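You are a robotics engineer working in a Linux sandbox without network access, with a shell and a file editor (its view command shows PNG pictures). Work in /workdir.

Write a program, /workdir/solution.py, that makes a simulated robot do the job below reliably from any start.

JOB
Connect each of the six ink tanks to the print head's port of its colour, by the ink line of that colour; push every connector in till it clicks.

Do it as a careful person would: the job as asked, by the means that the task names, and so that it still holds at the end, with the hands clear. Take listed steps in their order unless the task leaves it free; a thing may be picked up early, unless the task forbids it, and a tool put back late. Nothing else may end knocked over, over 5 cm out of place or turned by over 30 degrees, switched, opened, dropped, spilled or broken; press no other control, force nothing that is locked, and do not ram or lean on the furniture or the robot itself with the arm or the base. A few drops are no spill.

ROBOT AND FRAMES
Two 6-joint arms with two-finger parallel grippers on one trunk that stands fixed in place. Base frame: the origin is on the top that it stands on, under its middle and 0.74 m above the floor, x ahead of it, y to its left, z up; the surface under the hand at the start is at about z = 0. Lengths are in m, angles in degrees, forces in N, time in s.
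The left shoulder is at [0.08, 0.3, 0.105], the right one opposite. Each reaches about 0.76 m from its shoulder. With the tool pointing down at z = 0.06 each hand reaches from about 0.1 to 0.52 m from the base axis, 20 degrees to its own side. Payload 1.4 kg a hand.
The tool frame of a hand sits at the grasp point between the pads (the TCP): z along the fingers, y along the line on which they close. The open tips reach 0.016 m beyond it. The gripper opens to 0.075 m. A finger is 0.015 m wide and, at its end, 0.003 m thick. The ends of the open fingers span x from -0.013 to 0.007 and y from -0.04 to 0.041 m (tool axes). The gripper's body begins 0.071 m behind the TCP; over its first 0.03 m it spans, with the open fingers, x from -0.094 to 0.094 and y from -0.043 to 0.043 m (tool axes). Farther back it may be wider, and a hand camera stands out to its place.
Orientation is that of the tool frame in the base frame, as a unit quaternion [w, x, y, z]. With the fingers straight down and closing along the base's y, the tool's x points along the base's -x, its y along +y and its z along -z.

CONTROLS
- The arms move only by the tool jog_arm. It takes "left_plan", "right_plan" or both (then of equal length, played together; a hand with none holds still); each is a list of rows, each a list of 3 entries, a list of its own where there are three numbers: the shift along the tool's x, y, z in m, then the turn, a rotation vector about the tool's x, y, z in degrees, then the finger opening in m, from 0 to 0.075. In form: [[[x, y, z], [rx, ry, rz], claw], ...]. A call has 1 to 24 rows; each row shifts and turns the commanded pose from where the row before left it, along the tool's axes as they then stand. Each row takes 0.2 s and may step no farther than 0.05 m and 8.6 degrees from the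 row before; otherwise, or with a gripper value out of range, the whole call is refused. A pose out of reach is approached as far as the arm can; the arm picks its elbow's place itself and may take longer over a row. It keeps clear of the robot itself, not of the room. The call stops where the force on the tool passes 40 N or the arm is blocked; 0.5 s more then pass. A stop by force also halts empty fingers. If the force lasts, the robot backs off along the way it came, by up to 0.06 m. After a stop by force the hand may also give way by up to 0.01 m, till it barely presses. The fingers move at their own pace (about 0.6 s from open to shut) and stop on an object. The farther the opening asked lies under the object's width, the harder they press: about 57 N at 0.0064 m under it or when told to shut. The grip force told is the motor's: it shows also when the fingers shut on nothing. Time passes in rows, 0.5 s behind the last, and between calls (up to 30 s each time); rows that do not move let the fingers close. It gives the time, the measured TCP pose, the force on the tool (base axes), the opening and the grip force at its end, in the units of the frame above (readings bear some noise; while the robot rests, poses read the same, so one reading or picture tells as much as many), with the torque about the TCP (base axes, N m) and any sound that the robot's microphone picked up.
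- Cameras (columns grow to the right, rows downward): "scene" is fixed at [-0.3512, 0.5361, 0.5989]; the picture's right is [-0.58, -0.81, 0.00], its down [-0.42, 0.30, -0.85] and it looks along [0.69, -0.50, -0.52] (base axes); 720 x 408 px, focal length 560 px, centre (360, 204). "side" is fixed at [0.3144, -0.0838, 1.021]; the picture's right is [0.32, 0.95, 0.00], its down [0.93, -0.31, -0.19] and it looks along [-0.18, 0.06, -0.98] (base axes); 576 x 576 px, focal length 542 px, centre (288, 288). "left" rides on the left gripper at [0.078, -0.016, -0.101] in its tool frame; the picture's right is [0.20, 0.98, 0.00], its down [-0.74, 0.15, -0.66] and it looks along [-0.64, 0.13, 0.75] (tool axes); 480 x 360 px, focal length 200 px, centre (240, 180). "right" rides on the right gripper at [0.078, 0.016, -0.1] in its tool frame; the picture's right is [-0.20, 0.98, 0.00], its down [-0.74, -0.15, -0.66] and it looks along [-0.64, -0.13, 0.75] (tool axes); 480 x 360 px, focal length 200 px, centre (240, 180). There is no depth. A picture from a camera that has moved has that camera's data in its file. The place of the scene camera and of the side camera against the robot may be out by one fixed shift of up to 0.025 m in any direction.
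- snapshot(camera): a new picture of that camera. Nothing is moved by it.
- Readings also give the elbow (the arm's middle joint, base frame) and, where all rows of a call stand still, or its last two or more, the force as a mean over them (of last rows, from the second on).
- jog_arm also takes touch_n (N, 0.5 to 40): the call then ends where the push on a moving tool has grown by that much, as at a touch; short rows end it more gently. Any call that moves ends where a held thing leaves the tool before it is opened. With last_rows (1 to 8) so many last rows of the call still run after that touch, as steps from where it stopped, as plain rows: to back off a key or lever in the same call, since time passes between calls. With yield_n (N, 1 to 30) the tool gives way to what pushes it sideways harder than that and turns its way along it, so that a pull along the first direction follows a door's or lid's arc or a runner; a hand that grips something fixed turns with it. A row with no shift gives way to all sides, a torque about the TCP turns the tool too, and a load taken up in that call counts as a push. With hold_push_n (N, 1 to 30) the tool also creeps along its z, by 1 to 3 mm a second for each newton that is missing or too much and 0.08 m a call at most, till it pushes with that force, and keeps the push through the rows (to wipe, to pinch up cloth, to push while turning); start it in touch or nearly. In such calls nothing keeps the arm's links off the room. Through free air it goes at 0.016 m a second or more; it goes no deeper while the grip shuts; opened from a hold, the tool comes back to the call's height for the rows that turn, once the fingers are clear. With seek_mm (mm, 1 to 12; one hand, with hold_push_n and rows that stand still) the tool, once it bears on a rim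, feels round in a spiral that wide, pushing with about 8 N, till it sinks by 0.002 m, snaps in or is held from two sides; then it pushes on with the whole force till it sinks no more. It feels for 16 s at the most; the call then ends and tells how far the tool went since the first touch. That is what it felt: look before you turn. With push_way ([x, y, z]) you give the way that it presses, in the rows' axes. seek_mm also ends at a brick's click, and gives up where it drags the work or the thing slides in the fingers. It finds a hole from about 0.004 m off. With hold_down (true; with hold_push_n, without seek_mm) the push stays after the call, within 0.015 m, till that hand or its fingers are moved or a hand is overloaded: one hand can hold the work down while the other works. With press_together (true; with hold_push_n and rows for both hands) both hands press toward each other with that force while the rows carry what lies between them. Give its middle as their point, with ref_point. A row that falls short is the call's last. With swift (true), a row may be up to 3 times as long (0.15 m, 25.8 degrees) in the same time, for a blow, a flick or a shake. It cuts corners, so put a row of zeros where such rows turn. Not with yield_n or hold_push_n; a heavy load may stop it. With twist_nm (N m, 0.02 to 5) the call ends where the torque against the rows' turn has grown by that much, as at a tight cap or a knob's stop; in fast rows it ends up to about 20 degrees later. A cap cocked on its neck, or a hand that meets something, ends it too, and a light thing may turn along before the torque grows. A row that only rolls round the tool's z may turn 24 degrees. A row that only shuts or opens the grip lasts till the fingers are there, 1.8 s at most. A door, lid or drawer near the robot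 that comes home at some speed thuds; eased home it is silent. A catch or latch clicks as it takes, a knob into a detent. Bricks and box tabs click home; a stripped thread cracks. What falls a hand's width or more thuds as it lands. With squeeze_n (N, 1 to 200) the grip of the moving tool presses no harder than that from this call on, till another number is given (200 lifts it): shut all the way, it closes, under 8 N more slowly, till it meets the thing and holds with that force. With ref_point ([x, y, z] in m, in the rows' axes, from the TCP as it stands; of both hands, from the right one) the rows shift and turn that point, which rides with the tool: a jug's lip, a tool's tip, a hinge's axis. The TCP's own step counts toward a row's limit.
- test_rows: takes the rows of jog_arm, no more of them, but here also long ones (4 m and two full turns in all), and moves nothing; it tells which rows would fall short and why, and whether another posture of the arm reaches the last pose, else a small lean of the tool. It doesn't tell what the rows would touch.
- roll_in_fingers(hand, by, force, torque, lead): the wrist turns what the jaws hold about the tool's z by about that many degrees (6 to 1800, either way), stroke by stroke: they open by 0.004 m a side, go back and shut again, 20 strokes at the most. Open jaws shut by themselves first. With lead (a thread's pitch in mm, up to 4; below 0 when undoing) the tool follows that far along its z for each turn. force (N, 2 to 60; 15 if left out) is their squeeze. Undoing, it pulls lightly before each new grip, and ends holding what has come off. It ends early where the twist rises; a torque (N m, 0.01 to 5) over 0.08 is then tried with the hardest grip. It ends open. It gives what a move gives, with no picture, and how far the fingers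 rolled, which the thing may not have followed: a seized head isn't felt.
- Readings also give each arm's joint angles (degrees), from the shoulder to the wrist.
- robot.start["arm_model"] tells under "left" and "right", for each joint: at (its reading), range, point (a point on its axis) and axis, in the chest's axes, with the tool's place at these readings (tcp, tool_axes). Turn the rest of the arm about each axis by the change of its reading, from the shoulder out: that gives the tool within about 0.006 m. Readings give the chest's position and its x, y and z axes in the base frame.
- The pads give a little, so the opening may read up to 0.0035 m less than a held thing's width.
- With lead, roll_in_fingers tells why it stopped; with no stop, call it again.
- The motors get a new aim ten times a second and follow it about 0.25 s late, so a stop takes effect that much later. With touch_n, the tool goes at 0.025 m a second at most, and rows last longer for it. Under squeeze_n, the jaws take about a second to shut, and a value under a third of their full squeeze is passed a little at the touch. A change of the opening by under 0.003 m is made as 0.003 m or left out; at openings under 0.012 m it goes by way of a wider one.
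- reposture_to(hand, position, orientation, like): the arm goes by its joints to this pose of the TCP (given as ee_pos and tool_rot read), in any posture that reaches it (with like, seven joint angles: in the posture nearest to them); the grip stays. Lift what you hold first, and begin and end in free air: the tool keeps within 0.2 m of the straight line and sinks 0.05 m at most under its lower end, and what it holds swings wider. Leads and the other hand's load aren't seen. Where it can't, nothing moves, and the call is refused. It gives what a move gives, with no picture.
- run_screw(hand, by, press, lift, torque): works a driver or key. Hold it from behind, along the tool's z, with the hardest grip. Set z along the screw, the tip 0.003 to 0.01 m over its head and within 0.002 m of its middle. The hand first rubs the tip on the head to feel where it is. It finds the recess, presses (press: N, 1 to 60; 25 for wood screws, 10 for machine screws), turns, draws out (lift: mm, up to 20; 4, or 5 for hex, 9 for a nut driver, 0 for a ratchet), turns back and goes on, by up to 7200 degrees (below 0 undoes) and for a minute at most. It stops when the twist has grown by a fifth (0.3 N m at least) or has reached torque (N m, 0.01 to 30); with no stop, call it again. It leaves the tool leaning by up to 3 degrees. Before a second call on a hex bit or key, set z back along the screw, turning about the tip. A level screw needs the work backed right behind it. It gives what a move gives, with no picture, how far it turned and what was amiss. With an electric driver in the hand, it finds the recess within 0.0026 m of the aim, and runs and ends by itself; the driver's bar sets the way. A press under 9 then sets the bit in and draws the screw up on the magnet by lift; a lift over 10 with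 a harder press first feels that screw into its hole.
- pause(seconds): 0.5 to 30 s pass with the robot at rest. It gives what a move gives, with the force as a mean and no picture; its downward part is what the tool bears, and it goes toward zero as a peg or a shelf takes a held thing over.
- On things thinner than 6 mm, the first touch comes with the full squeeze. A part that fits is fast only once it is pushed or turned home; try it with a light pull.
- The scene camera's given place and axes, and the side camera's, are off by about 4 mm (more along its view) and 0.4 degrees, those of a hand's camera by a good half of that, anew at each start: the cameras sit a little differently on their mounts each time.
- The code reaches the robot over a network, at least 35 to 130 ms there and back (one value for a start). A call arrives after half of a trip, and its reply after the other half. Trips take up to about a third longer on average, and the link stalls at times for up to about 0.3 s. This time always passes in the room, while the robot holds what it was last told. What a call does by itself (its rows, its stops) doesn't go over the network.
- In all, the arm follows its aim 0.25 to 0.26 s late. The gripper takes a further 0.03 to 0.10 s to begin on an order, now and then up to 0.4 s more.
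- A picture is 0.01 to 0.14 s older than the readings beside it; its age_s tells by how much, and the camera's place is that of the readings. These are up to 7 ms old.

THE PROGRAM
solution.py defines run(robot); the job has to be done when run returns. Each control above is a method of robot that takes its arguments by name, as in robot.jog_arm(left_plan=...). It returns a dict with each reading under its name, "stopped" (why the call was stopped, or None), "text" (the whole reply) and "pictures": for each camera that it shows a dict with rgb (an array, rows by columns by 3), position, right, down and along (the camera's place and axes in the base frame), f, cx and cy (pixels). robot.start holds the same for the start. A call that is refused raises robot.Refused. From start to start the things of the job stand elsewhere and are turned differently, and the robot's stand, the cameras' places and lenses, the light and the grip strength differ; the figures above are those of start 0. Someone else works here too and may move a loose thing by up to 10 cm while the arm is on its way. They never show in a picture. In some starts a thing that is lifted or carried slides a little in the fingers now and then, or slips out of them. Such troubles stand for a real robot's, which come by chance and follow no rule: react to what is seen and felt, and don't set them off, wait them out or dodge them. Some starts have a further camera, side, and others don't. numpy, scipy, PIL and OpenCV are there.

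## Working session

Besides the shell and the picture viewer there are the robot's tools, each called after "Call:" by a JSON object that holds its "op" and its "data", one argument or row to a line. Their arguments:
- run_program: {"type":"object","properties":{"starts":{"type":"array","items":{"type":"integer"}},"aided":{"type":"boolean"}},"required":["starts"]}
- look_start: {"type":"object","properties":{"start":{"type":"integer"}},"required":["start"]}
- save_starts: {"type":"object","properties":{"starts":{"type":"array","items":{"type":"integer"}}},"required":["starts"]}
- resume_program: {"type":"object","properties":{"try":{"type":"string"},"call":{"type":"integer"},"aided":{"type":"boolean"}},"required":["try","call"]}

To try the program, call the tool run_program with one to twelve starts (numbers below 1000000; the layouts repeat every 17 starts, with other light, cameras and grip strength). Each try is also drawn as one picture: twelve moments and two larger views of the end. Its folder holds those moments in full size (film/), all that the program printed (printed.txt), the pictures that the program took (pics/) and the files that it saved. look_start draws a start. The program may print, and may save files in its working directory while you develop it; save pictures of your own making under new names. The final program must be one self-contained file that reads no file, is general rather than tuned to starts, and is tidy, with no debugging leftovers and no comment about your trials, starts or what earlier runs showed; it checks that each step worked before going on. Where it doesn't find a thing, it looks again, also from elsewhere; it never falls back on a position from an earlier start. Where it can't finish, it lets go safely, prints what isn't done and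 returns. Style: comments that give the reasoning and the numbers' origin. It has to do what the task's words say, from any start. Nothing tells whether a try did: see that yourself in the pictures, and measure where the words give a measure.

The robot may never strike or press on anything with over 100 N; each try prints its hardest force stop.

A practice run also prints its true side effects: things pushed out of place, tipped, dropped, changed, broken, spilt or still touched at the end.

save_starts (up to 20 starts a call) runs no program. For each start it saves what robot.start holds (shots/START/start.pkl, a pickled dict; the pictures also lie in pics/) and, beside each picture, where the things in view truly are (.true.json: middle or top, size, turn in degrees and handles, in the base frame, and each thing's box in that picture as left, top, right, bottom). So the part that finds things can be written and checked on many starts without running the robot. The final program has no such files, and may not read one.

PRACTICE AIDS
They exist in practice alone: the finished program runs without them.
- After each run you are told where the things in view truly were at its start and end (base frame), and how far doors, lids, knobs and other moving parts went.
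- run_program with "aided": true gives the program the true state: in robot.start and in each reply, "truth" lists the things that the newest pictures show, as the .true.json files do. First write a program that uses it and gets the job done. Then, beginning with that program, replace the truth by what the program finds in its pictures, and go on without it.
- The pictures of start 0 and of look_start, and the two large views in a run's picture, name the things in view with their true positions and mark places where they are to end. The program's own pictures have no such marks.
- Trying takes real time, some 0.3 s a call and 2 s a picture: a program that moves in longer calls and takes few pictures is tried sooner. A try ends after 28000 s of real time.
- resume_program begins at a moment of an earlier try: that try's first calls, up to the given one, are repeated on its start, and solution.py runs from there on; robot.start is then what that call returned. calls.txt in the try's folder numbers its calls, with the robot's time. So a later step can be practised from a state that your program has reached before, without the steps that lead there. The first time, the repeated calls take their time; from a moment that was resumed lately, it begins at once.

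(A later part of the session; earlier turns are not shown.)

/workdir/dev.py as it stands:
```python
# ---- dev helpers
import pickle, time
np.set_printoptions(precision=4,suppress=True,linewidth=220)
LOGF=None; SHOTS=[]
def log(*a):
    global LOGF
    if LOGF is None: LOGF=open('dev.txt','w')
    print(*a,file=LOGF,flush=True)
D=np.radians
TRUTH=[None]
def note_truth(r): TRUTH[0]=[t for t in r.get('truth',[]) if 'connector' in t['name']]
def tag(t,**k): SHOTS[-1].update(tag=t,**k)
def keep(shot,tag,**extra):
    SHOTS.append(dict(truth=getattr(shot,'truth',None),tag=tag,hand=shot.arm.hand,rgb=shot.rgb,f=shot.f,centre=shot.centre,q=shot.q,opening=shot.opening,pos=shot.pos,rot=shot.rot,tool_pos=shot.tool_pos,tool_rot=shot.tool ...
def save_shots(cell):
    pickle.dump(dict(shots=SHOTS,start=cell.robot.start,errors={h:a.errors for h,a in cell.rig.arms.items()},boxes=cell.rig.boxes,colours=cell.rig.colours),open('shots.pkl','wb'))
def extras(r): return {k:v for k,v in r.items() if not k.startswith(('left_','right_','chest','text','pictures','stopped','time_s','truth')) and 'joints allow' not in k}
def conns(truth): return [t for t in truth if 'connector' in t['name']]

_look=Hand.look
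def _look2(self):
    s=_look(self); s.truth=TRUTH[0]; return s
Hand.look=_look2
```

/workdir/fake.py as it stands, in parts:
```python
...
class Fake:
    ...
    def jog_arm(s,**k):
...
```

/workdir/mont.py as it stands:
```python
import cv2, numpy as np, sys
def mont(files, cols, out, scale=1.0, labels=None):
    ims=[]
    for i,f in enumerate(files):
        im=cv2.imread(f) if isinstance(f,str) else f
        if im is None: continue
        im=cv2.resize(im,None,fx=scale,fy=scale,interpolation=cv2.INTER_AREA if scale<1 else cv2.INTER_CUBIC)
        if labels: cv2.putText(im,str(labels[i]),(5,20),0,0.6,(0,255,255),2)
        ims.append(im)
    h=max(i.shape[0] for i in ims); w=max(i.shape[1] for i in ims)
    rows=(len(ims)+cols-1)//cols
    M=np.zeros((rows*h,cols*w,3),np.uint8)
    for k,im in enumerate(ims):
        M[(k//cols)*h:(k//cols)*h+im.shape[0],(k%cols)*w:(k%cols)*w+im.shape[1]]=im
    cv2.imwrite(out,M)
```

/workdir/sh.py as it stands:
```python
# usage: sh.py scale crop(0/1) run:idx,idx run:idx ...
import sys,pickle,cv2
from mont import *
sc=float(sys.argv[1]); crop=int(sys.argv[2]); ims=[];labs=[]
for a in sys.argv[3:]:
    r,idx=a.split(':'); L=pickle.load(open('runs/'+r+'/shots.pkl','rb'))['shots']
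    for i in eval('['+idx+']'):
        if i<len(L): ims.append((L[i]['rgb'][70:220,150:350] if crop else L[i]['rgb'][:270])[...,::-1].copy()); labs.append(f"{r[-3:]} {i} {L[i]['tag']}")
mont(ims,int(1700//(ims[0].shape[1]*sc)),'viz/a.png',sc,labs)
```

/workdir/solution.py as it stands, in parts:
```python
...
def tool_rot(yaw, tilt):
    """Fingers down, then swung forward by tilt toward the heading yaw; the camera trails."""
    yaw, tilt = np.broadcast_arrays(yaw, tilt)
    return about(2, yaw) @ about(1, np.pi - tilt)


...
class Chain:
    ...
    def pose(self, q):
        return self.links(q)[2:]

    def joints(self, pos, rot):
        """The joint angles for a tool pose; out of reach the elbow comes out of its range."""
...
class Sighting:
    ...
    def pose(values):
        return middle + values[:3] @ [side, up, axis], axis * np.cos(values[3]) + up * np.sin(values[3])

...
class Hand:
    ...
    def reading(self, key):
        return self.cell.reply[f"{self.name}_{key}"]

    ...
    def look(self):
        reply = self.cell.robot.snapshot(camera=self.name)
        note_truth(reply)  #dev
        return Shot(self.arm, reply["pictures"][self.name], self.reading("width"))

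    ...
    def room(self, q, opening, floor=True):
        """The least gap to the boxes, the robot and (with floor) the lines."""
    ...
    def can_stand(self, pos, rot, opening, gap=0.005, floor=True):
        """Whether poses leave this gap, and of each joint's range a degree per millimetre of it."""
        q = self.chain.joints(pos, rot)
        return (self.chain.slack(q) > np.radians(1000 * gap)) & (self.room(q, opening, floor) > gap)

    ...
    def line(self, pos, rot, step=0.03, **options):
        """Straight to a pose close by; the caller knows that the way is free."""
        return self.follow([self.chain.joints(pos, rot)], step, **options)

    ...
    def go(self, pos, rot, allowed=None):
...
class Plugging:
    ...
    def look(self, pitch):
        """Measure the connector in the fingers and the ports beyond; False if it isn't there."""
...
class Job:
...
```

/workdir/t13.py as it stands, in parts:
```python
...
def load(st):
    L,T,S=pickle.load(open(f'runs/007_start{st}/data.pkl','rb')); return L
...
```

```bash
cd /workdir && awk '/choose magenta 1/{f=1} /choose black 0/{f=0} f' runs/012_start10/dev.txt | cut -c1-200 | sed 's/  */ /g'; awk '/choose green 1/{n++} /choose yellow 1/{n=9} n==1' runs/012_start10/dev.txt | cut -c1-200 | sed 's/  */ /g'
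```

```text
 choose magenta 1 plug rank 0.5 cost 0.0 [ 0.3444 -0.2961] -79 ('r', array([ 0., 43.])) None tg 0.0 t 129 # 20
 sight True [ 0.343 -0.2999] -80 [0.9 0.62] moved 4.1
 down [ 2. -0.3 0.5] 
 down [-1. 0.5 0.5] 
 grip 0.014
 lag 1
 lag 3
 held [ 2.1 -0.2 10.9] tilt 44.0 c 0.58 rings 9 bias [-0.4 -0.9 0.3] place [-36.6 -4.5 33.4] w 0.014
 lag 2
 held [2.9 0.3 9.2] tilt 45.7 c 0.56 rings 8 bias [-0.6 0.9 0.6] place [-15.9 1.3 2.3] w 0.014
 lined [-6.3 0.7 0.1]
 press [9. 0. 0.5] 0.0 -> [ 5.9 -0.3 -1.7] yt [ 0.9 45. ] F [-8.9, -1.5, 1.2] 
 press [ 7.4 -0.1 -0.8] 3.0 -> [ 5.9 -0.5 -1.9] yt [ 0.8 45.6] F [-6.5, 0.9, 2.1] 
 press [ 7.4 -0.1 -0.8] 6.0 -> [ 7.2 -0.6 -2. ] yt [ 0.8 46. ] F [-11.1, -3.7, -2.8] 
 press [ 8.7 -0.1 -0.8] 9.0 -> [ 7.6 -1. -2.4] yt [ 0.4 46.5] F [-12.0, -0.8, -1.1] 
 press [ 9.1 -0.1 -0.8] 12.0 -> [ 8.1 -1.3 -2.5] yt [ 0.5 46.5] F [-16.3, -3.7, -3.8] 
 press [ 9.6 -0.1 -0.8] 15.0 -> [ 8.8 -2. -3.1] yt [ 0.3 46.6] F [-22.6, -1.4, -0.2] 
 press [10.3 -0.1 -0.8] 18.0 -> [ 9.1 -2.4 -3.4] yt [ 0.3 46.6] F [-25.9, -1.2, -4.2] 
 press [10.6 -0.1 -0.8] 21.0 -> [ 9.1 -2.1 -3.4] yt [ 0.4 46.6] F [-29.6, -1.6, 3.7] 
 press [10.6 -0.1 -0.8] 24.0 -> [ 9.5 -1.9 -2.8] yt [ 0.2 46.5] F [-27.7, -0.2, 8.6] 
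 press [11. -0.1 -0.8] 27.0 -> [ 9.5 -1.8 -3.3] yt [ 0.3 46.4] F [-32.0, -1.5, 17.8] 
 STOP stopped in row 1 (right hand): the force on the tool passed its limit at 43 N (the readings are from after the stop); th {'stops so far': '1, the hardest at 43 N'}
 press [11. -0.1 -0.8] 30.0 -> [10.8 -0.4 -1.8] yt [ 0.9 45. ] F [-0.7, 1.0, 0.8] 
 press [ 9.5 -0.1 -0.8] 0.0 -> [10.8 0.1 -1.1] yt [ 0.9 46.1] F [2.6, 1.7, 1.7] 
 press [12.3 0.1 -1.1] 12.0 -> [10.2 -1.7 -2.7] yt [ 0.4 46.5] F [-21.8, -4.4, -0.6] 
 press [11.7 0.1 -1.1] 15.0 -> [ 9.7 -2. -3. ] yt [ 0.1 46.7] F [-18.2, 1.7, 2.3] 
 press [11.2 0.1 -1.1] 18.0 -> [ 9.6 -2.3 -3.5] yt [ 0.1 46.9] F [-27.4, -4.6, -1.5] 
 press [11.1 0.1 -1.1] 21.0 -> [ 9.5 -2.2 -3.4] yt [ 0.1 46.9] F [-26.0, 0.3, 7.7] 
 press [11. 0.1 -1.1] 24.0 -> [ 9.8 -2.2 -3. ] yt [ 0.1 46.7] F [-31.9, -0.2, 8.4] 
 press [11.3 0.1 -1.1] 27.0 -> [ 9.9 -2.2 -2.8] yt [ 0. 46.6] F [-33.0, -0.9, 17.7] 
 STOP stopped in row 1 (right hand): the force on the tool passed its limit at 44 N (the readings are from after the stop); th {'stops so far': '2, the hardest at 44 N'}
 press [11.4 0.1 -1.1] 30.0 -> [10.7 -0.5 -1.7] yt [ 0.8 45.3] F [-0.4, 2.2, 3.0] 
 press [ 9.9 0.1 -1.1] 0.0 -> [10.7 0. -1.3] yt [ 0.9 46. ] F [1.3, 0.7, 1.5] 
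 press [ 4.7 0. -1.3] -0.0 -> [ 9.9 2. -0.8] yt [ 1. 46.6] F [7.1, 2.4, -3.3] 
 press [ 3.9 2. -0.8] -4.0 -> [10. 3.2 0.3] yt [ 1.1 46.7] F [11.9, -0.1, -6.1] 
 press [4. 3.2 0.3] -8.0 -> [ 8.7 3.6 -0.3] yt [ 0.6 46.1] F [14.0, -1.8, -7.6] 
 press [10. 3.2 0.3] 0.0 -> [10.3 0.2 -0.9] yt [-0. 45.6] F [-3.8, 0.6, 0.5] 
 PLUGGED magenta 1 t 191.9
 choose green 1 plug rank 1.5 cost 0.8 [ 0.2056 -0.3238] -88 ('r', array([ 8., 43.])) None tg 1.0 t 410 # 37
 sight True [ 0.2088 -0.3235] -87 [0.91 0.7 ] moved 3.2
 down [-0.8 -1.2 2.2] stopped in row 5 (right hand): the force on the tool changed by as muc
 down [-0.3 -1.1 1.8] stopped in row 3 (right hand): the force on the tool changed by as muc
 grip 0.0142
 lag 3
 lag 4
 held [ 2. -0.7 7.7] tilt 43.0 c 0.48 rings 6 bias [-0.3 -0. 0.3] place [-36.6 -1.8 38.9] w 0.0142
 lag 3
 held [ 3.3 -0.1 5.9] tilt 43.6 c 0.58 rings 5 bias [-0.2 -0.6 0.5] place [-14.9 -1.1 1.4] w 0.0142
 lined [-7.4 -0.2 0.1]
 press [9. 0. 0.5] 0.0 -> [ 6.1 0.1 -1.5] yt [ 0.6 43.3] F [-4.7, 0.0, -1.0] 
 press [ 7.6 0. -0.8] 3.0 -> [ 6.5 -0.1 -1.9] yt [ 0.5 43.5] F [-3.0, 0.2, 0.7] 
 press [ 8. 0. -0.8] 6.0 -> [ 7.1 0.6 -1.9] yt [ 0.7 43.8] F [-6.9, -0.1, -2.3] 
 press [ 8.6 0. -0.8] 9.0 -> [ 9.3 0.7 -2.1] yt [ 0.7 44.4] F [-8.8, 0.3, -5.5] 
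 press [10.8 0. -0.8] 12.0 -> [11.3 0.5 -2.4] yt [ 0.7 44.5] F [-18.4, 1.5, -4.9] 
 press [12.8 0. -0.8] 15.0 -> [11.7 0.8 -2.7] yt [ 0.8 44.2] F [-20.7, 2.2, -6.2] 
 press [13.2 0. -0.8] 18.0 -> [11.8 1.3 -2.6] yt [ 1. 44.3] F [-19.4, 0.1, 1.2] 
 press [13.3 0. -0.8] 21.0 -> [12.1 1.2 -2.5] yt [ 1. 44.3] F [-16.3, -0.5, 7.7] 
 press [13.6 0. -0.8] 24.0 -> [13.6 1.1 -2.1] yt [ 1. 44.5] F [-19.2, -1.7, 9.7] 
 STOP stopped in row 1 (right hand): the force on the tool passed its limit at 42 N (the readings are from after the stop); th {'stops so far': '3, the hardest at 44 N'}
 press [15.1 0. -0.8] 27.0 -> [13.9 0.6 -1.5] yt [ 0.9 43.4] F [0.0, -1.3, 1.9] 
 press [13.6 0. -0.8] 0.0 -> [14. 0.2 -1.2] yt [ 0.9 43.5] F [3.4, 0.1, 0.3] 
 press [15.5 0.2 -1.2] 12.0 -> [13.6 1.3 -2.7] yt [ 1. 44.] F [-16.0, 0.0, -0.4] 
 press [15.1 0.2 -1.2] 15.0 -> [13.2 1.2 -2.7] yt [ 0.9 44.2] F [-22.7, 0.6, -2.9] 
 press [14.7 0.2 -1.2] 18.0 -> [13.1 1.2 -2.5] yt [ 0.9 44.2] F [-19.6, 0.7, 1.9] 
 press [14.6 0.2 -1.2] 21.0 -> [13.5 1.5 -2.4] yt [ 0.9 44.2] F [-25.8, -0.4, 7.6] 
 press [15. 0.2 -1.2] 24.0 -> [13.8 1.7 -2.5] yt [ 1. 44.] F [-35.9, 0.7, 11.8] 
 press [15.3 0.2 -1.2] 27.0 -> [13.7 1.4 -2.4] yt [ 1. 44.1] F [-31.0, -0.5, 22.1] 
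 STOP stopped in row 1 (right hand): the force on the tool passed its limit at 44 N (the readings are from after the stop); th {'stops so far': '4, the hardest at 44 N'}
 press [15.2 0.2 -1.2] 30.0 -> [13.9 0.8 -1.8] yt [ 0.8 43.1] F [-0.7, -0.6, 1.5] 
 press [13.7 0.2 -1.2] 0.0 -> [14. 0.6 -1.7] yt [ 0.8 43.5] F [-1.1, -0.8, 4.4] 
 press [ 8. 0.6 -1.7] -0.0 -> [14. 0.1 -0.1] yt [ 0.7 44.9] F [10.6, -1.0, -7.1] 
 press [ 8. 0.1 -0.1] -4.0 -> [13.9 -1.2 0.7] yt [ 0.4 44.6] F [19.9, -1.5, -12.4] 
 press [ 7.9 -1.2 0.7] -8.0 -> [ 7. -1.9 -1.2] yt [ 0.3 42.6] F [4.5, 0.0, 3.3] 
 press [-16. 0. 0.] 0.0 -> [-14.4 0.6 -1.2] yt [ 0.7 43.9] F [-0.1, -0.5, -1.2] 
 lag 4
 held [4.5 0.1 5.1] tilt 45.6 c 0.59 rings 5 bias [-0.2 0.3 0.4] place [-16.8 0.4 2.9] w 0.0142
 lined [-6. 0.7 1. ]
 press [9. 0. 0.5] 0.0 -> [ 5.5 1.1 -2.5] yt [ 1. 44.9] F [-6.3, 0.8, 1.4] 
 press [ 7. 0.6 -1.2] 3.0 -> [ 6.1 1.4 -2.8] yt [ 0.9 45.3] F [-7.1, 0.5, 0.3] 
 press [ 7.6 0.6 -1.2] 6.0 -> [ 7.6 1.9 -2.8] yt [ 1. 46.] F [-5.0, 0.5, -0.5] 
 press [ 9.1 0.6 -1.2] 9.0 -> [ 8.3 1.8 -3.1] yt [ 1. 46.1] F [-13.8, 0.8, -4.1] 
 press [ 9.8 0.6 -1.2] 12.0 -> [ 8.9 2.4 -3. ] yt [ 1. 46.4] F [-12.0, -0.8, -3.5] 
 press [10.4 0.6 -1.2] 15.0 -> [ 9.2 1.7 -3.3] yt [ 0.9 46.5] F [-18.8, 1.3, -7.7] 
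 press [10.7 0.6 -1.2] 18.0 -> [ 9.5 2.1 -3.4] yt [ 1. 46.3] F [-19.3, 0.9, -0.3] 
 press [11. 0.6 -1.2] 21.0 -> [ 9.7 2.6 -3.2] yt [ 1.1 46.1] F [-25.2, -0.7, 2.2] 
 press [11.2 0.6 -1.2] 24.0 -> [10.2 2.5 -3.4] yt [ 1. 46.] F [-28.9, 1.0, 12.5] 
 press [11.7 0.6 -1.2] 27.0 -> [10.6 2.4 -3.2] yt [ 1. 45.8] F [-33.5, 1.7, 15.7] 
 STOP stopped in row 1 (right hand): the force on the tool passed its limit at 44 N (the readings are from after the stop); th {'stops so far': '5, the hardest at 44 N'}
 press [12.1 0.6 -1.2] 30.0 -> [12.2 2. -2.5] yt [ 1.1 45.2] F [6.3, 0.4, -1.3] 
 press [10.6 0.6 -1.2] 0.0 -> [11.1 1.3 -1.9] yt [ 1. 45.3] F [5.2, -2.4, 0.8] 
 press [12.6 1.3 -1.9] 12.0 -> [10.3 2.4 -3.5] yt [ 0.9 45.8] F [-21.8, 1.0, -2.7] 
 press [11.8 1.3 -1.9] 15.0 -> [10.1 2.3 -3.4] yt [ 1. 46.1] F [-16.7, 0.0, -3.6] 
 press [11.6 1.3 -1.9] 18.0 -> [10.3 2.5 -3.3] yt [ 1. 46.3] F [-15.6, -0.1, 2.4] 
 press [11.8 1.3 -1.9] 21.0 -> [10.2 2.5 -3.4] yt [ 1. 46.1] F [-19.9, 0.5, 4.0] 
 press [11.7 1.3 -1.9] 24.0 -> [10.3 2.6 -3.2] yt [ 1. 46.1] F [-23.2, -0.7, 10.6] 
 press [11.8 1.3 -1.9] 27.0 -> [10.7 2.3 -3.3] yt [ 1. 46.1] F [-34.5, 1.7, 14.4] 
 STOP stopped in row 1 (right hand): the force on the tool passed its limit at 43 N (the readings are from after the stop); th {'stops so far': '6, the hardest at 44 N'}
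 press [12.2 1.3 -1.9] 30.0 -> [10.6 1.8 -2.7] yt [ 0.9 45. ] F [-0.8, -1.3, 2.4] 
 press [10.7 1.3 -1.9] 0.0 -> [10.8 1.6 -2.5] yt [ 0.9 45.5] F [-3.3, -1.9, 6.3] 
 press [ 4.8 1.6 -2.5] -0.0 -> [10.4 0.8 -1.4] yt [ 0.8 46.9] F [11.3, -1.4, -5.3] 
 press [ 4.4 0.8 -1.4] -4.0 -> [ 5.3 0.7 -1.4] yt [ 0.6 45.8] F [5.0, -1.3, 1.0] 
 press [-16. 0. 0.] 0.0 -> [-13.7 0.9 0.7] yt [ 0.6 46.3] F [3.4, 0.0, -0.5] 
 spare (np.float64(0.49566055693213207), array([ 0.34 , -0.3335, 0.0075]), np.float64(0.0))
 lag 2
 down [-0.1 -0.6 -0.7] 
```

```bash
cd /workdir && awk '/choose green 1/{n++} /choose magenta 0/{n=9} n==1' runs/012_start1/dev.txt | cut -c1-200 | sed 's/  */ /g'; python3 pushstat.py runs/012* | tail -20; cat pushstat.py
```

```text
 choose green 1 plug rank 0.0 cost 2.4 [ 0.3708 -0.0938] -76 ('r', array([24., 43.])) None tg 0.0 t 119 # 20
 sight True [ 0.3704 -0.0976] -76 [0.86 0.74] moved 3.8
 down [ 0.2 -0.3 1. ] 
 down [0.3 0.3 1.2] 
 grip 0.0138
 lag 3
 lag 1
 held [-2.4 1.8 15.4] tilt 46.2 c 0.41 rings 6 bias [-0. 0.6 0.3] place [-35.6 0.5 35.5] w 0.0138
 lag 1
 held [-3. 1.9 15.4] tilt 46.4 c 0.44 rings 5 bias [0.3 0.1 0.2] place [-14.2 0. 1.8] w 0.0138
 lined [-7. -0.4 1. ]
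 press [9. 0. 0.5] 0.0 -> [ 2.9 -1. -3.8] yt [ 0.6 45. ] F [-9.7, 0.0, 4.4] 
 press [-3.1 -1. -3.8] -0.0 -> [-1.1 0.9 -2.8] yt [ 1. 46.6] F [4.6, 0.6, -0.5] 
 press [-16. 0. 0.] 0.0 -> [-13.8 0.9 1.7] yt [ 0.8 46.8] F [3.5, 0.2, 0.3] 
 lag 2
 held [-3.6 2. 15.3] tilt 45.6 c 0.40 rings 6 bias [-0.1 -1. -0.1] place [-16.5 -0.9 0.5] w 0.0138
 lined [-7.9 0. 0.9]
 press [9. 0. 0.5] 0.0 -> [ 2.6 -0.9 -3.7] yt [ 0.8 43.8] F [-9.4, 0.2, 3.7] 
 press [-3.4 -0.9 -3.7] -0.0 -> [-3. -0.3 -4.1] yt [ 1.1 45.3] F [5.0, 1.3, -0.4] 
 press [-16. 0. 0.] 0.0 -> [-14.5 0.9 0.4] yt [ 1.3 45.4] F [3.8, -0.9, -0.4] 
 lag 3
 held [-4.1 1.6 15.8] tilt 45.6 c 0.34 rings 5 bias [-0. -0.6 -0.3] place [-16.8 -1.1 4.4] w 0.0138
 lined [-7.3 0.6 4.5]
 press [9. 0. 4.] 0.0 -> [ 2.8 -0.7 -1.6] yt [ 1. 43.9] F [-6.4, -0.6, -0.6] 
 press [-3.2 -0.7 -1.6] -0.0 -> [-2.2 0.1 -1.6] yt [ 1.3 45.5] F [3.1, 0.2, 1.3] 
 press [-16. 0. 0.] 0.0 -> [-12.4 0.7 2. ] yt [ 1.3 46.3] F [3.2, 0.4, 0.3] 
 lag 3
 held [-3.9 2. 15. ] tilt 45.6 c 0.42 rings 6 bias [-0.1 -0.2 0.5] place [-17.4 1. -3.5] w 0.0138
 lined [-4.6 1.1 -3.3]
 press [ 9. 0. -3.] 0.0 -> [ 1. -0.5 -8.3] yt [ 1. 43.8] F [-9.6, -1.8, 3.5] 
 press [-5. -0.5 -8.3] -0.0 -> [-4.6 -0. -8.8] yt [ 1.2 45.3] F [3.4, 0.6, 0.6] 
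 press [-16. 0. 0.] 0.0 -> [-13.7 0.2 1.3] yt [ 1.3 45.9] F [3.6, 0.4, 0.6] 
 spare (np.float64(0.7269206571633574), array([ 0.34 , -0.3202, 0.0075]), np.float64(0.0))
 lag 3
 down [-0.1 -0.9 -0. ] 
012_start1 L12@13 LX@8X@10L21@12 L15@14 L18@16 L15@12 L15@17 L15@13 L24@11 L15@15 L18@11 L15@15 L12@13
012_start10 L21@12 LX@11X@11 L21@13 L24@13 L12@14 L12@14 L18@18 L15@14 L21@13 L15@16
012_start12 L15@16 L15@16 L18@15 L9@14 L12@15 L12@16 L15@18 L15@17 L18@18 L15@17 L18@15 L15@18
012_start14 L15@14 L12@12 L21@16 L15@13 L12@14 L18@17 L24@17 L18@14 L15@17 L12@18 L15@17 L15@16
012_start3 L15@12 L24@13 L21@15 L18@16 L21@13 L15@17 L12@16 L24@13 LX@8L21@14 L12@12 L15@16 L21@17
012_start6 L15@12 L18@11 L15@14 LX@11X@11L30@12 L15@15 L12@12 L24@12 L12@15 L24@10 L9@14 L15@12 L18@14
import sys,re
for r in sys.argv[1:]:
    L=open(r+'/dev.txt').read().split('\n'); out=[]; cur=''
    for l in L:
        if l.startswith(' choose'): cur=''
        if l.startswith('   lined'): cur+='L'
        m=re.match(r'   press \[.*?\] (\S+) -> \[\s*(\S+)',l)
        if m and 'snap' in l: cur+='%d@%.0f'%(float(m[1]),float(m[2]))
        if m and m[1]=='30.0' and 'snap' not in l: cur+='X@%.0f'%float(m[2])
        if l.startswith(' PLUGGED'): out.append(cur)
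    print(r[5:],' '.join(out))
```

```bash
cd /workdir && cat > pushstat2.py <<'E'
import sys,re,glob,collections
import numpy as np
rows=[]
for r in sorted(glob.glob('runs/0*_start*')):
    if int(r[5:8])<int(sys.argv[1]): continue
    try: L=open(r+'/dev.txt').read().split('\n')
    except: continue
    st=int(r.split('start')[1]); cur=None
    for l in L:
        if l.startswith(' choose'):
            w=l.split(); m=re.search(r"\('([lr])",l); key=(st,w[1],w[2]); hand=m and m[1]
        if l.startswith('   held'):
            v=re.findall(r'-?\d+\.?\d*',l); held=[float(x) for x in v[:4]]
        if l.startswith('   lined'): cur=dict(key=key,run=r[5:8],hand=hand,held=held,seq=[]); rows.append(cur)
        if l.startswith('   seat'): cur=None
        if l.startswith('   press') and cur:
            v=[float(x) for x in re.findall(r'-?\d+\.?\d*',l)]
            cur['seq'].append(v[:12]+['snap' in l])
by=collections.defaultdict(list)
for c in rows:
    s=np.array([x for x in c['seq'] if len(x)==13],float)
    if not len(s) or s[:,3].max()<3: continue
    i=np.flatnonzero(s[:,12]); f=s[i[0],3] if len(i) else 99
    j=(i[0]-1) if len(i) else np.flatnonzero(s[:,3]>=15)[0] if (s[:,3]>=15).any() else 0
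    if len(i) and (s[:i[0],3]>f).any(): f+=100
    by[c['key']].append('%s%s %3d h%.1f t%.1f z%.1f'%(c['run'][1:],c['hand'],f,c['held'][3],s[j,8],s[j,6]))
for k in sorted(by):
    if len(by[k])>1: print('%2d %-7s %s'%k,' | '.join(by[k]))
E
python3 pushstat2.py 11
```

```text
 1 black   cost 11None  12 h44.1 t44.7 z-0.2 | 11None  18 h44.2 t45.0 z0.3
 1 cyan    cost 11None  12 h43.6 t44.4 z1.0 | 11None  21 h43.3 t44.1 z-2.7
 1 green   cost 11None  21 h44.2 t45.5 z-2.5 | 11None  15 h49.9 t50.6 z0.8
 1 magenta 0 12l  99 h44.6 t45.8 z-3.6 | 12l  21 h45.5 t46.5 z-2.4
 1 magenta cost 11None  18 h44.4 t45.2 z-2.9 | 11None  15 h44.6 t45.2 z-0.8
 1 orange  cost 11None  12 h45.5 t46.1 z0.2 | 11None  18 h44.8 t46.1 z0.3
 1 yellow  cost 11None  15 h43.7 t44.7 z-2.8 | 11None  15 h44.7 t45.5 z0.4
 3 black   cost 11None  21 h44.6 t45.7 z1.5 | 11None  12 h44.7 t45.2 z0.0
 3 cyan    0 12l  99 h44.4 t45.0 z-3.8 | 12l  21 h43.3 t44.2 z1.0
 3 cyan    cost 11None  18 h43.9 t44.7 z-0.5 | 11None  12 h44.0 t44.6 z-0.6
 3 green   cost 11None  15 h43.6 t43.7 z-1.5 | 11None  12 h44.1 t44.7 z-0.7
 3 magenta cost 11None  21 h44.4 t45.3 z0.1 | 11None  21 h44.6 t45.5 z0.5
 3 orange  cost 11None  15 h44.2 t44.5 z-0.4 | 11None  12 h43.4 t43.8 z0.3
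 3 yellow  cost 11None   9 h44.1 t44.5 z-0.8 | 11None  21 h45.2 t46.7 z-0.0
 4 black   cost 11None  99 h44.0 t45.3 z-1.8 | 11None  24 h44.6 t45.8 z-1.8 | 11None  12 h43.1 t43.6 z-0.7
 4 cyan    cost 11None  15 h44.4 t45.1 z-1.5 | 11None  24 h50.8 t50.9 z-3.9
 4 green   cost 11None  18 h45.2 t46.2 z-1.5 | 11None  21 h44.9 t45.6 z-1.4
 4 magenta cost 11None  18 h43.8 t45.0 z-1.3 | 11None  21 h45.2 t46.0 z-1.1
 4 orange  cost 11None  15 h44.8 t45.9 z-1.3 | 11None  15 h44.0 t44.3 z-1.5
 4 yellow  cost 11None  21 h44.9 t46.4 z-1.2 | 11None  18 h45.0 t45.9 z-2.0
 6 black   cost 11None  12 h44.4 t44.7 z-1.1 | 11None  12 h46.6 t46.8 z-1.3
 6 cyan    cost 11None  15 h45.1 t45.7 z-0.0 | 11None  21 h44.8 t45.9 z-2.2
 6 green   cost 11None  18 h44.1 t45.0 z-2.1 | 11None  12 h44.2 t44.6 z-1.2
 6 magenta cost 11None  12 h44.5 t44.9 z-0.9 | 11None  18 h43.9 t45.0 z-2.7
 6 orange  1 12r  99 h46.2 t47.0 z-3.1 | 12r  30 h47.9 t49.0 z-1.7
 6 orange  cost 11None  24 h48.1 t49.0 z-2.1 | 11None  21 h43.7 t44.9 z0.8
 6 yellow  cost 11None  21 h44.2 t44.8 z-2.5 | 11None   9 h43.7 t43.9 z-0.3
10 cyan    1 12r  99 h44.7 t45.0 z-1.4 | 12r  99 h42.7 t42.9 z-3.7
10 green   1 12r  99 h43.6 t44.2 z-2.7 | 12r  99 h45.6 t46.5 z-3.3 | 12r  99 h42.2 t43.0 z-2.1 | 12r  99 h43.9 t44.4 z-3.0 | 12r  21 h44.3 t44.9 z-1.5
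12 black   cost 11None  15 h43.7 t44.4 z1.0 | 11None   9 h43.3 t43.2 z-0.8
12 cyan    cost 11None  15 h44.2 t44.8 z0.1 | 11None  12 h44.5 t45.2 z-1.3
12 green   cost 11None  18 h44.2 t44.9 z-0.7 | 11None  15 h44.3 t44.6 z-0.1
12 magenta cost 11None  12 h44.2 t44.6 z0.3 | 11None  99 h43.6 t44.1 z-1.2 | 11None  18 h43.9 t44.4 z0.0
12 yellow  cost 11None  15 h42.8 t43.8 z-0.3 | 11None  18 h42.6 t42.9 z-1.2
13 black   cost 11None  15 h44.2 t45.0 z-0.3 | 11None  12 h45.6 t46.5 z-0.6
13 cyan    cost 11None  12 h44.2 t44.4 z-1.1 | 11None  21 h51.6 t51.3 z-1.2
13 green   cost 11None  18 h42.5 t43.2 z0.2 | 11None  18 h43.1 t43.9 z-0.7
13 magenta cost 11None  21 h43.7 t44.7 z-1.8 | 11None  18 h47.9 t48.7 z-0.8
13 orange  cost 11None  12 h43.7 t44.2 z-0.1 | 11None  15 h45.3 t46.3 z-0.5
13 yellow  cost 11None  15 h43.7 t44.3 z-0.4 | 11None  15 h45.2 t45.6 z-1.4
```

```bash
cd /workdir && cat > pushstat2.py <<'E'
import sys,re,glob,collections
import numpy as np
rows=[]
for r in sorted(glob.glob('runs/0*_start*')):
    if int(r[5:8])<int(sys.argv[1]): continue
    try: L=open(r+'/dev.txt').read().split('\n')
    except: continue
    st=int(r.split('start')[1]); cur=None
    for l in L:
        if l.startswith(' choose'):
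            w=l.split(); m=re.search(r"'([lr])(eft|ight)?'",l); key=(st,w[1],re.search(r'box (\d)',l)[1] if 'box' in l else w[2]); hand=m and m[1]
        if l.startswith('   held'):
            v=re.findall(r'-?\d+\.?\d*',l); held=[float(x) for x in v[:4]]
        if l.startswith('   lined'): cur=dict(key=key,run=r[5:8],hand=hand,held=held,seq=[]); rows.append(cur)
        if l.startswith('   seat'): cur=None
        if l.startswith('   press') and cur:
            v=[float(x) for x in re.findall(r'-?\d+\.?\d*',l)]
            cur['seq'].append(v[:12]+['snap' in l])
by=collections.defaultdict(list); X=[]
for c in rows:
    s=np.array([x for x in c['seq'] if len(x)==13],float)
    if not len(s) or s[:,3].max()<3: continue
    i=np.flatnonzero(s[:,12]); f=s[i[0],3] if len(i) else 33
    if len(i) and (s[:i[0],3]>f).any(): f=33
    j=np.flatnonzero(s[:,3]>=6)[0]
    by[c['key']].append('%s%s %2d'%(c['run'][1:],c['hand'],f))
    X.append([f,c['held'][3],s[j,8],s[j,8]-c['held'][3],s[j,6],abs(s[j,5]),s[j,4],s[0,6],s[0,4],c['held'][0],c['held'][2],c['hand']=='l'])
last=None
for k in sorted(by):
    if k[0]!=last: print('\n',k[0],end=': '); last=k[0]
    print(k[1][:2]+k[2],'('+','.join(x.split()[1] for x in by[k])+')',end=' ')
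X=np.array(X); print()
for n,col in zip('held tilt tilt-held z |y| depth z0 depth0 hx hz left'.split(),X.T[1:]): print(n,'%.2f'%np.corrcoef(col,X[:,0])[0,1],end='; ')
E
grep -m3 choose runs/011_start1/dev.txt; python3 pushstat2.py 11
```

```text
 choose yellow cost 5.2 [0.1743 0.179 ] 87 box 0 left [180.   0.] (array([0.2  , 0.359]), 90) tangle 0.0 dist 1.7 t 67.0 # 16
 choose black cost 2.5 [0.3201 0.2032] 82 box 0 right [ 0. 43.] None tangle 0.0 dist 1.5 t 131.1 # 19
 choose yellow cost 3.2 [0.202  0.3606] 90 box 0 left [ 0. 43.] None tangle 0.0 dist 3.2 t 173.2 # 23

 1: bl0 (12,12) bl1 (18,15) cy0 (21,24) cy1 (12,12) gr0 (21,18) gr1 (15,15) ma0 (18,33,21) ma1 (15,15) or0 (18,15) or1 (12,33) ye0 (15,18) ye1 (15,15) 
 3: bl0 (12,15) bl1 (21,18) cy0 (18,33,21) cy1 (12,12) gr0 (15,15) gr1 (12,12) ma0 (21,24) ma1 (21,21) or0 (15,21) or1 (12,24) ye0 (9,15) ye1 (21,21) 
 4: bl0 (12) bl1 (33,24) cy0 (15) cy1 (24) gr0 (21) gr1 (18) ma0 (18) ma1 (21) or0 (15) or1 (15) ye0 (18) ye1 (21) 
 6: bl0 (12,15) bl1 (12,12) cy0 (21,24) cy1 (15,9) gr0 (18,18) gr1 (12,15) ma0 (18,15) ma1 (12,18) or0 (21,15) or1 (24,33,30) ye0 (9,12) ye1 (21,24) 
 10: bl0 (21) bl1 (24) cy0 (15) cy1 (33,33) gr0 (15) gr1 (33,33,33,33,21) ma0 (21) ma1 (33) or0 (12) or1 (12) ye1 (18) 
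 12: bl0 (15,18) bl1 (9,9) cy0 (12,15) cy1 (15,15) gr0 (15,15) gr1 (18,18) ma0 (12,15) ma1 (33,18,15) or0 (12) or1 (12,12) ye0 (18,18) ye1 (15,15) 
 13: bl0 (12) bl1 (15) cy0 (21) cy1 (12) gr0 (18) gr1 (18) ma0 (21) ma1 (18) or0 (12) or1 (15) ye0 (15) ye1 (15) 
 14: bl0 (12) bl1 (21) cy0 (24) cy1 (18) gr0 (15) gr1 (15) ma0 (15) ma1 (18) or0 (15) or1 (12) ye0 (12) ye1 (15) 
held 0.18; tilt 0.15; tilt-held -0.18; z -0.42; |y| 0.02; depth -0.52; z0 -0.35; depth0 -0.20; hx 0.24; hz -0.30; left 0.09; 
```

```bash
cd /workdir && head -30 e7.py; grep -n "force on the tool passed" runs/012_start10/calls.txt | head -3 | cut -c1-200; sed -n 118,150p runs/012_start10/calls.txt | cut -c1-160
```

```text
_ph=Plugging.push_home
class Done(Exception): pass
def cmd_for(s,place,push,cap=99):
    hand=s.hand; q=hand.chain.joints(*s.pose(place)); pos,rot=hand.chain.pose(q)
    J=hand.chain.jacobian(q,pos+rot@s.tip())[:3].T; fr=s.frame()
    tx,tz=J@fr[0],J@fr[2]
    fz=-(max(push-cap,0))*tx[3]/tz[3]
    return hand.chain.pose(hand.arm.read_joints(q)+(SERVO_GIVE+hand.arm.errors[1])*(tx*push+tz*fz)),fz
def go(s,place,push,cap=99,step=0.012,**o):
    hand=s.hand; c,fz=cmd_for(s,place,push,cap)
    st=hand.jog(hand.rows([s.command,c],step),**o)
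    p,R=read_pose(s.cell.reply,hand.name)
    log('  x',push,cap,'fz %.1f'%fz,'perr %.1f'%(np.linalg.norm(p-c[0])*1e3),'aerr %.1f'%np.degrees(np.linalg.norm(rotvec_of(R.T@c[1]))),'jerr',np.degrees(hand.chain.joints(*c)-hand.read_q()).round(1),'pl',(s.place(push)*1e3).round(1),'F',hand.reading('ft_force'),(st or '')[:60],s.cell.reply.get('heard',''))
    s.command=(p,R) if st else c
    return st
def ph(s):
    ok=_ph(s)
    if not ok: return ok
    pl=s.place(); hand=s.hand
    log('E1'); go(s,pl,8); go(s,pl,16)
    for p in np.arange(17,25,0.5):
        if go(s,pl,p): break
    go(s,pl,0)
    log('E4'); go(s,pl,8); go(s,pl,16)
    for p in (20,24,28,32):
        if go(s,pl,p,16): break
    go(s,pl,0)
    log('E2'); go(s,pl,8); go(s,pl,15)
    way=(hand.pose()[1].T@s.frame()[0]).tolist()
    for n in (20,25):
118 173.8 s jog_arm
119 174.8 s jog_arm
120 175.7 s jog_arm
121 176.5 s jog_arm
122 177.4 s jog_arm
123 178.4 s jog_arm
124 179.3 s jog_arm
125 181.1 s jog_arm
126 182.2 s jog_arm
127 183.2 s jog_arm
128 184.1 s jog_arm
129 184.9 s jog_arm
130 185.8 s jog_arm
131 186.7 s jog_arm
132 187.6 s jog_arm
133 188.4 s jog_arm
134 189.4 s jog_arm
135 190.5 s jog_arm
136 191.9 s jog_arm
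137 192.9 s jog_arm
138 194.0 s jog_arm
139 197.9 s jog_arm
140 198.0 s snapshot
141 199.2 s jog_arm
142 200.1 s jog_arm
143 201.7 s jog_arm
144 202.8 s jog_arm
145 203.6 s jog_arm
146 204.9 s jog_arm
147 205.9 s jog_arm
148 207.0 s jog_arm
149 208.2 s jog_arm
150 209.2 s jog_arm
```

```bash
cd /workdir && python3 sh.py 2.8 1 012_start10:21,22,23,38,39,40,41,42,43 
```

```text
(no output)
```

View /workdir/viz/a.png

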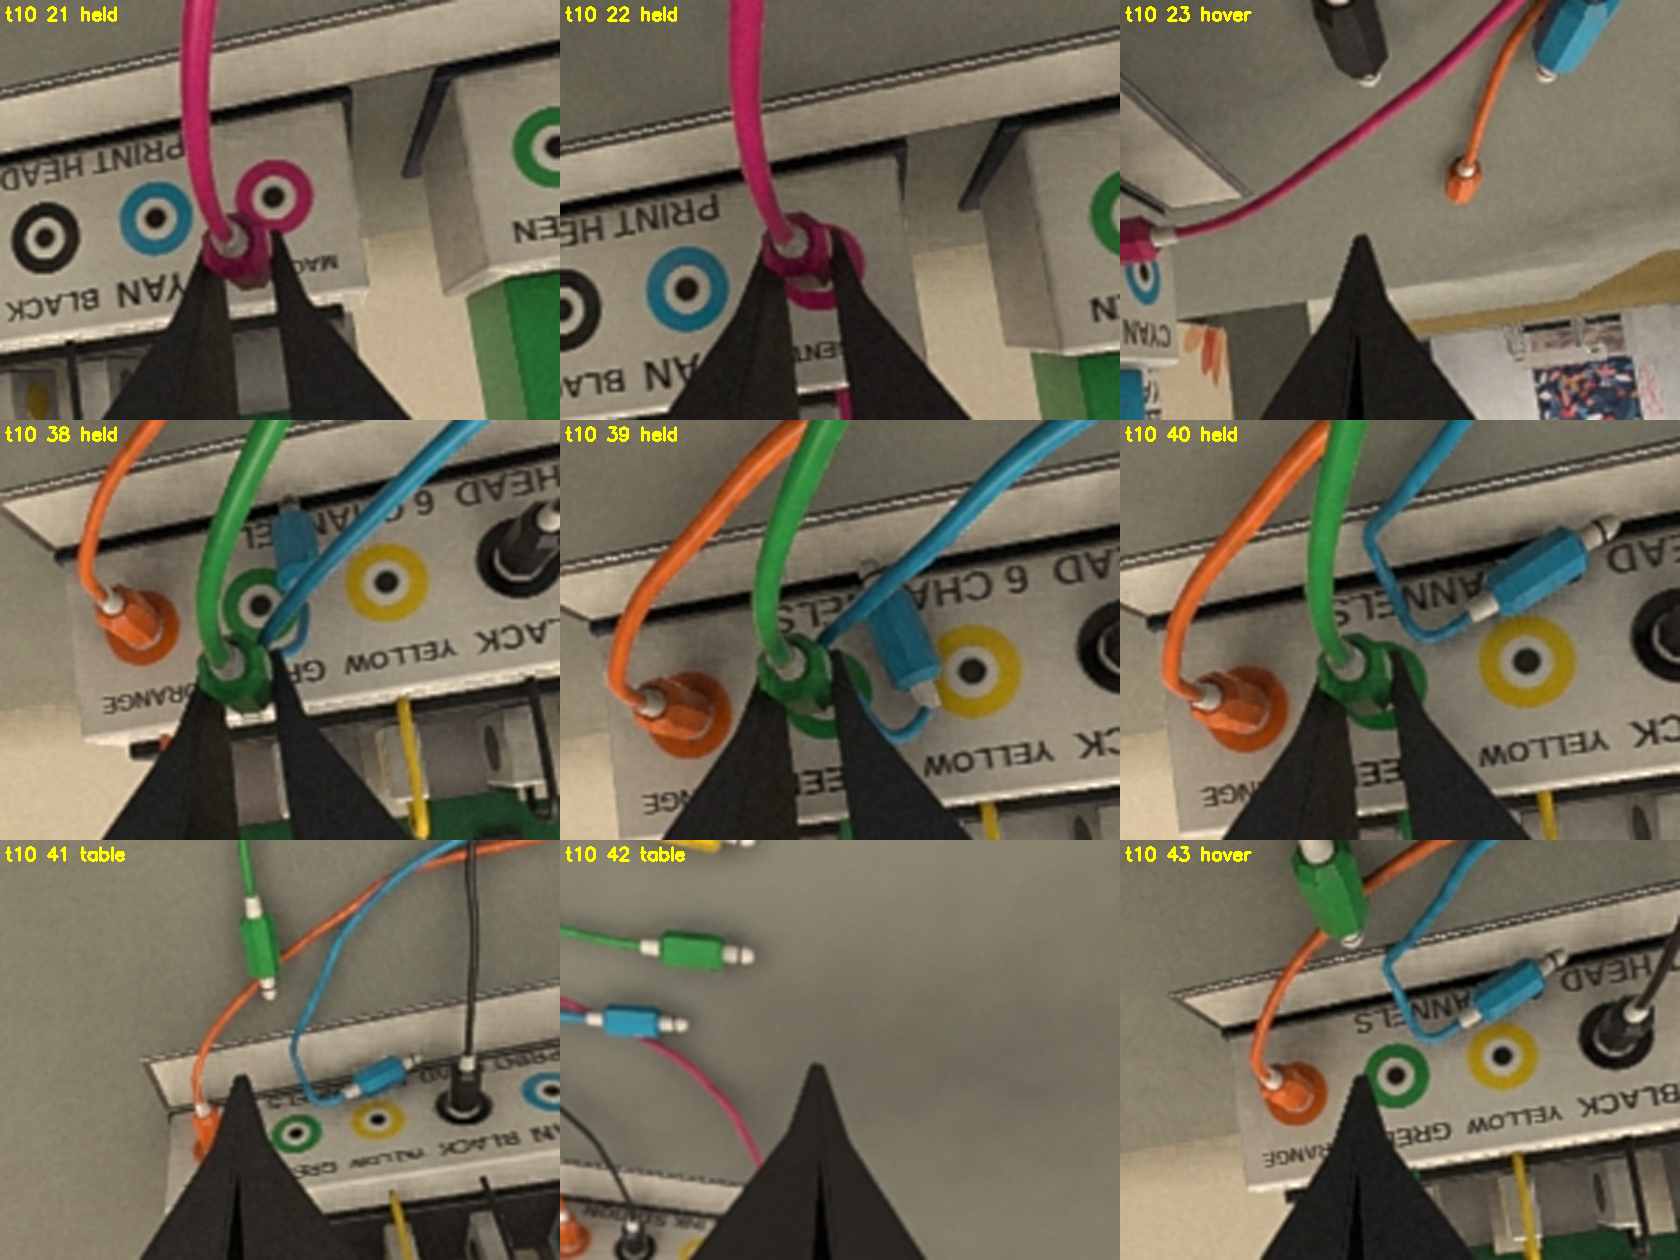

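```bash
cd /workdir && sed -n 108,118p runs/012_start10/calls.txt | tr '\n' ';'; cat > resume.py <<'E'
def resumed(robot, run):
    """A Job whose knowledge comes from an earlier run's shots.pkl."""
    d=pickle.load(open('/workdir/runs/%s/shots.pkl'%run,'rb'))
    now=robot.start
    class R:
        start=d['start']; Refused=robot.Refused
        def __getattr__(s,k): return getattr(robot,k)
    job=Job(R())
    job.rig.boxes=d['boxes']; job.rig.colours=d['colours']; job.rig.tanks=0
    for h,a in job.rig.arms.items(): a.errors=d['errors'][h]
    job.cell.reply=robot.jog_arm(left_plan=[[[0,0,0],[0,0,0],0.0]]) if 'left_ee_pos' not in now else now
    return job
E
cat > e8.py <<'E'
def run(robot):
    job=resumed(robot,'012_start10'); L=job.hands['left']; Rr=job.hands['right']; L.opening=0.0
    Rr.rest_balls=(Rr.rest_balls[0]+[0,-1,0],Rr.rest_balls[1])
    port=job.rig.port(1,0)
    log('right',Rr.pose(),Rr.reading('ft_force'))
    for dx,dy,z,yaw,tilt in ((-0.06,0.075,0.045,-80,45),(-0.045,0.05,0.04,-90,45),(-0.03,0.05,0.04,-90,45)):
        pos,rot=np.array([port[0]+dx,port[1]+dy,z]),tool_rot(D(yaw),D(tilt))
        log(L.can_stand(pos,rot,0.0,0.001,False), L.room(L.chain.joints(pos,rot),0,False), np.degrees(L.chain.joints(pos,rot)))
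    L.go(np.array([port[0]-0.07,port[1]+0.14,0.12]),tool_rot(D(-70),D(35)))
    for dx,dy,z,yaw,tilt in ((-0.07,0.09,0.06,-70,42),(-0.06,0.06,0.055,-80,46)):
        L.line(np.array([port[0]+dx,port[1]+dy,z]),tool_rot(D(yaw),D(tilt)),0.01,touch_n=10)
        keep(L.look(),'side')
    keep(Rr.look(),'own')
    save_shots(job.cell)
E
cat src/[0-7]*.py dev.py resume.py e8.py > solution.py; python3 -c "import solution"
```

```text
108 163.7 s jog_arm;109 163.8 s snapshot;110 164.8 s jog_arm;111 165.6 s jog_arm;112 166.6 s jog_arm;113 168.4 s jog_arm;114 169.4 s jog_arm;115 170.5 s jog_arm;116 171.5 s jog_arm;117 172.6 s jog_arm;118 173.8 s jog_arm;
```

Call:
{"op": "resume_program", "data": {
  "try": "012_start10",
  "call": 119,
  "aided": true
}}

```text
start 10: the program ran to its end; ended at 188 s after 8 calls; force stops 0; side effects: wk ink magenta head end is still touched; picture: runs/013_start10/film.png
truly, at the start (base frame, m): yellow ink line middle [0.158, -0.185, 0.003]; yellow connector middle [0.161, 0.068, 0.008], turned -1.0 degrees; yellow connector middle [0.154, -0.438, 0.008], turned -1.0 degrees; green ink line middle [0.202, -0.067, 0.003]; green connector middle [0.189, 0.186, 0.008], turned 3.0 degrees; green connector middle [0.215, -0.319, 0.008], turned 2.0 degrees; cyan ink line middle [0.243, -0.148, 0.003]; cyan connector middle [0.269, 0.104, 0.008], turned -6.0 degrees; cyan connector middle [0.217, -0.399, 0.008], turned -7.0 degrees; orange ink line middle [0.288, -0.029, 0.004]; orange connector middle [0.295, 0.223, 0.008], turned -2.0 degrees; orange connector middle [0.308, -0.279, 0.008], turned 2.0 degrees; black ink line middle [0.305, -0.162, 0.003]; black connector middle [0.328, 0.088, 0.008], turned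 3.0 degrees; black connector middle [0.282, -0.413, 0.008], turned -5.0 degrees; magenta ink line middle [0.368, -0.162, 0.003]
truly, at the end (base frame, m): yellow ink line middle [0.158, -0.185, 0.003]; yellow connector middle [0.161, 0.068, 0.008], turned -1.0 degrees; yellow connector middle [0.154, -0.438, 0.008], turned -1.0 degrees; green ink line middle [0.202, -0.067, 0.003]; green connector middle [0.189, 0.186, 0.008], turned 3.0 degrees; green connector middle [0.215, -0.319, 0.008], turned 2.0 degrees; cyan ink line middle [0.243, -0.148, 0.003]; cyan connector middle [0.269, 0.104, 0.008], turned -7.0 degrees; cyan connector middle [0.217, -0.399, 0.008], turned -7.0 degrees; orange ink line middle [0.285, -0.028, 0.004]; orange connector middle [0.295, 0.223, 0.008], turned -5.0 degrees; orange connector middle [0.308, -0.278, 0.008], turned 4.0 degrees; black ink line middle [0.305, -0.162, 0.003]; black connector middle [0.328, 0.088, 0.008], turned 3.0 degrees; black connector middle [0.282, -0.413, 0.008], turned -4.0 degrees; magenta ink line middle [0.311, -0.008, 0.018]
```

```bash
cd /workdir && cat runs/013_start10/dev.txt | cut -c1-200; python3 sh.py 1.7 0 013_start10:0,1,2
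```

```text
right (array([ 0.4148, -0.1509,  0.0493]), array([[-0.6865, -0.0033,  0.7271],
       [-0.0021,  1.    ,  0.0026],
       [-0.7271,  0.0003, -0.6865]])) [-25.7, -2.1, -4.7]
True 0.014999753132554389 [-44.0321  25.3355  99.8805  15.7991  24.5386  27.1641]
False -0.014420631513088773 [-43.5455  34.3526  86.2754  24.8078  30.8325  36.6474]
False -0.018468323044033834 [-42.2676  36.9082  81.989   27.1783  31.5517  37.8823]
```

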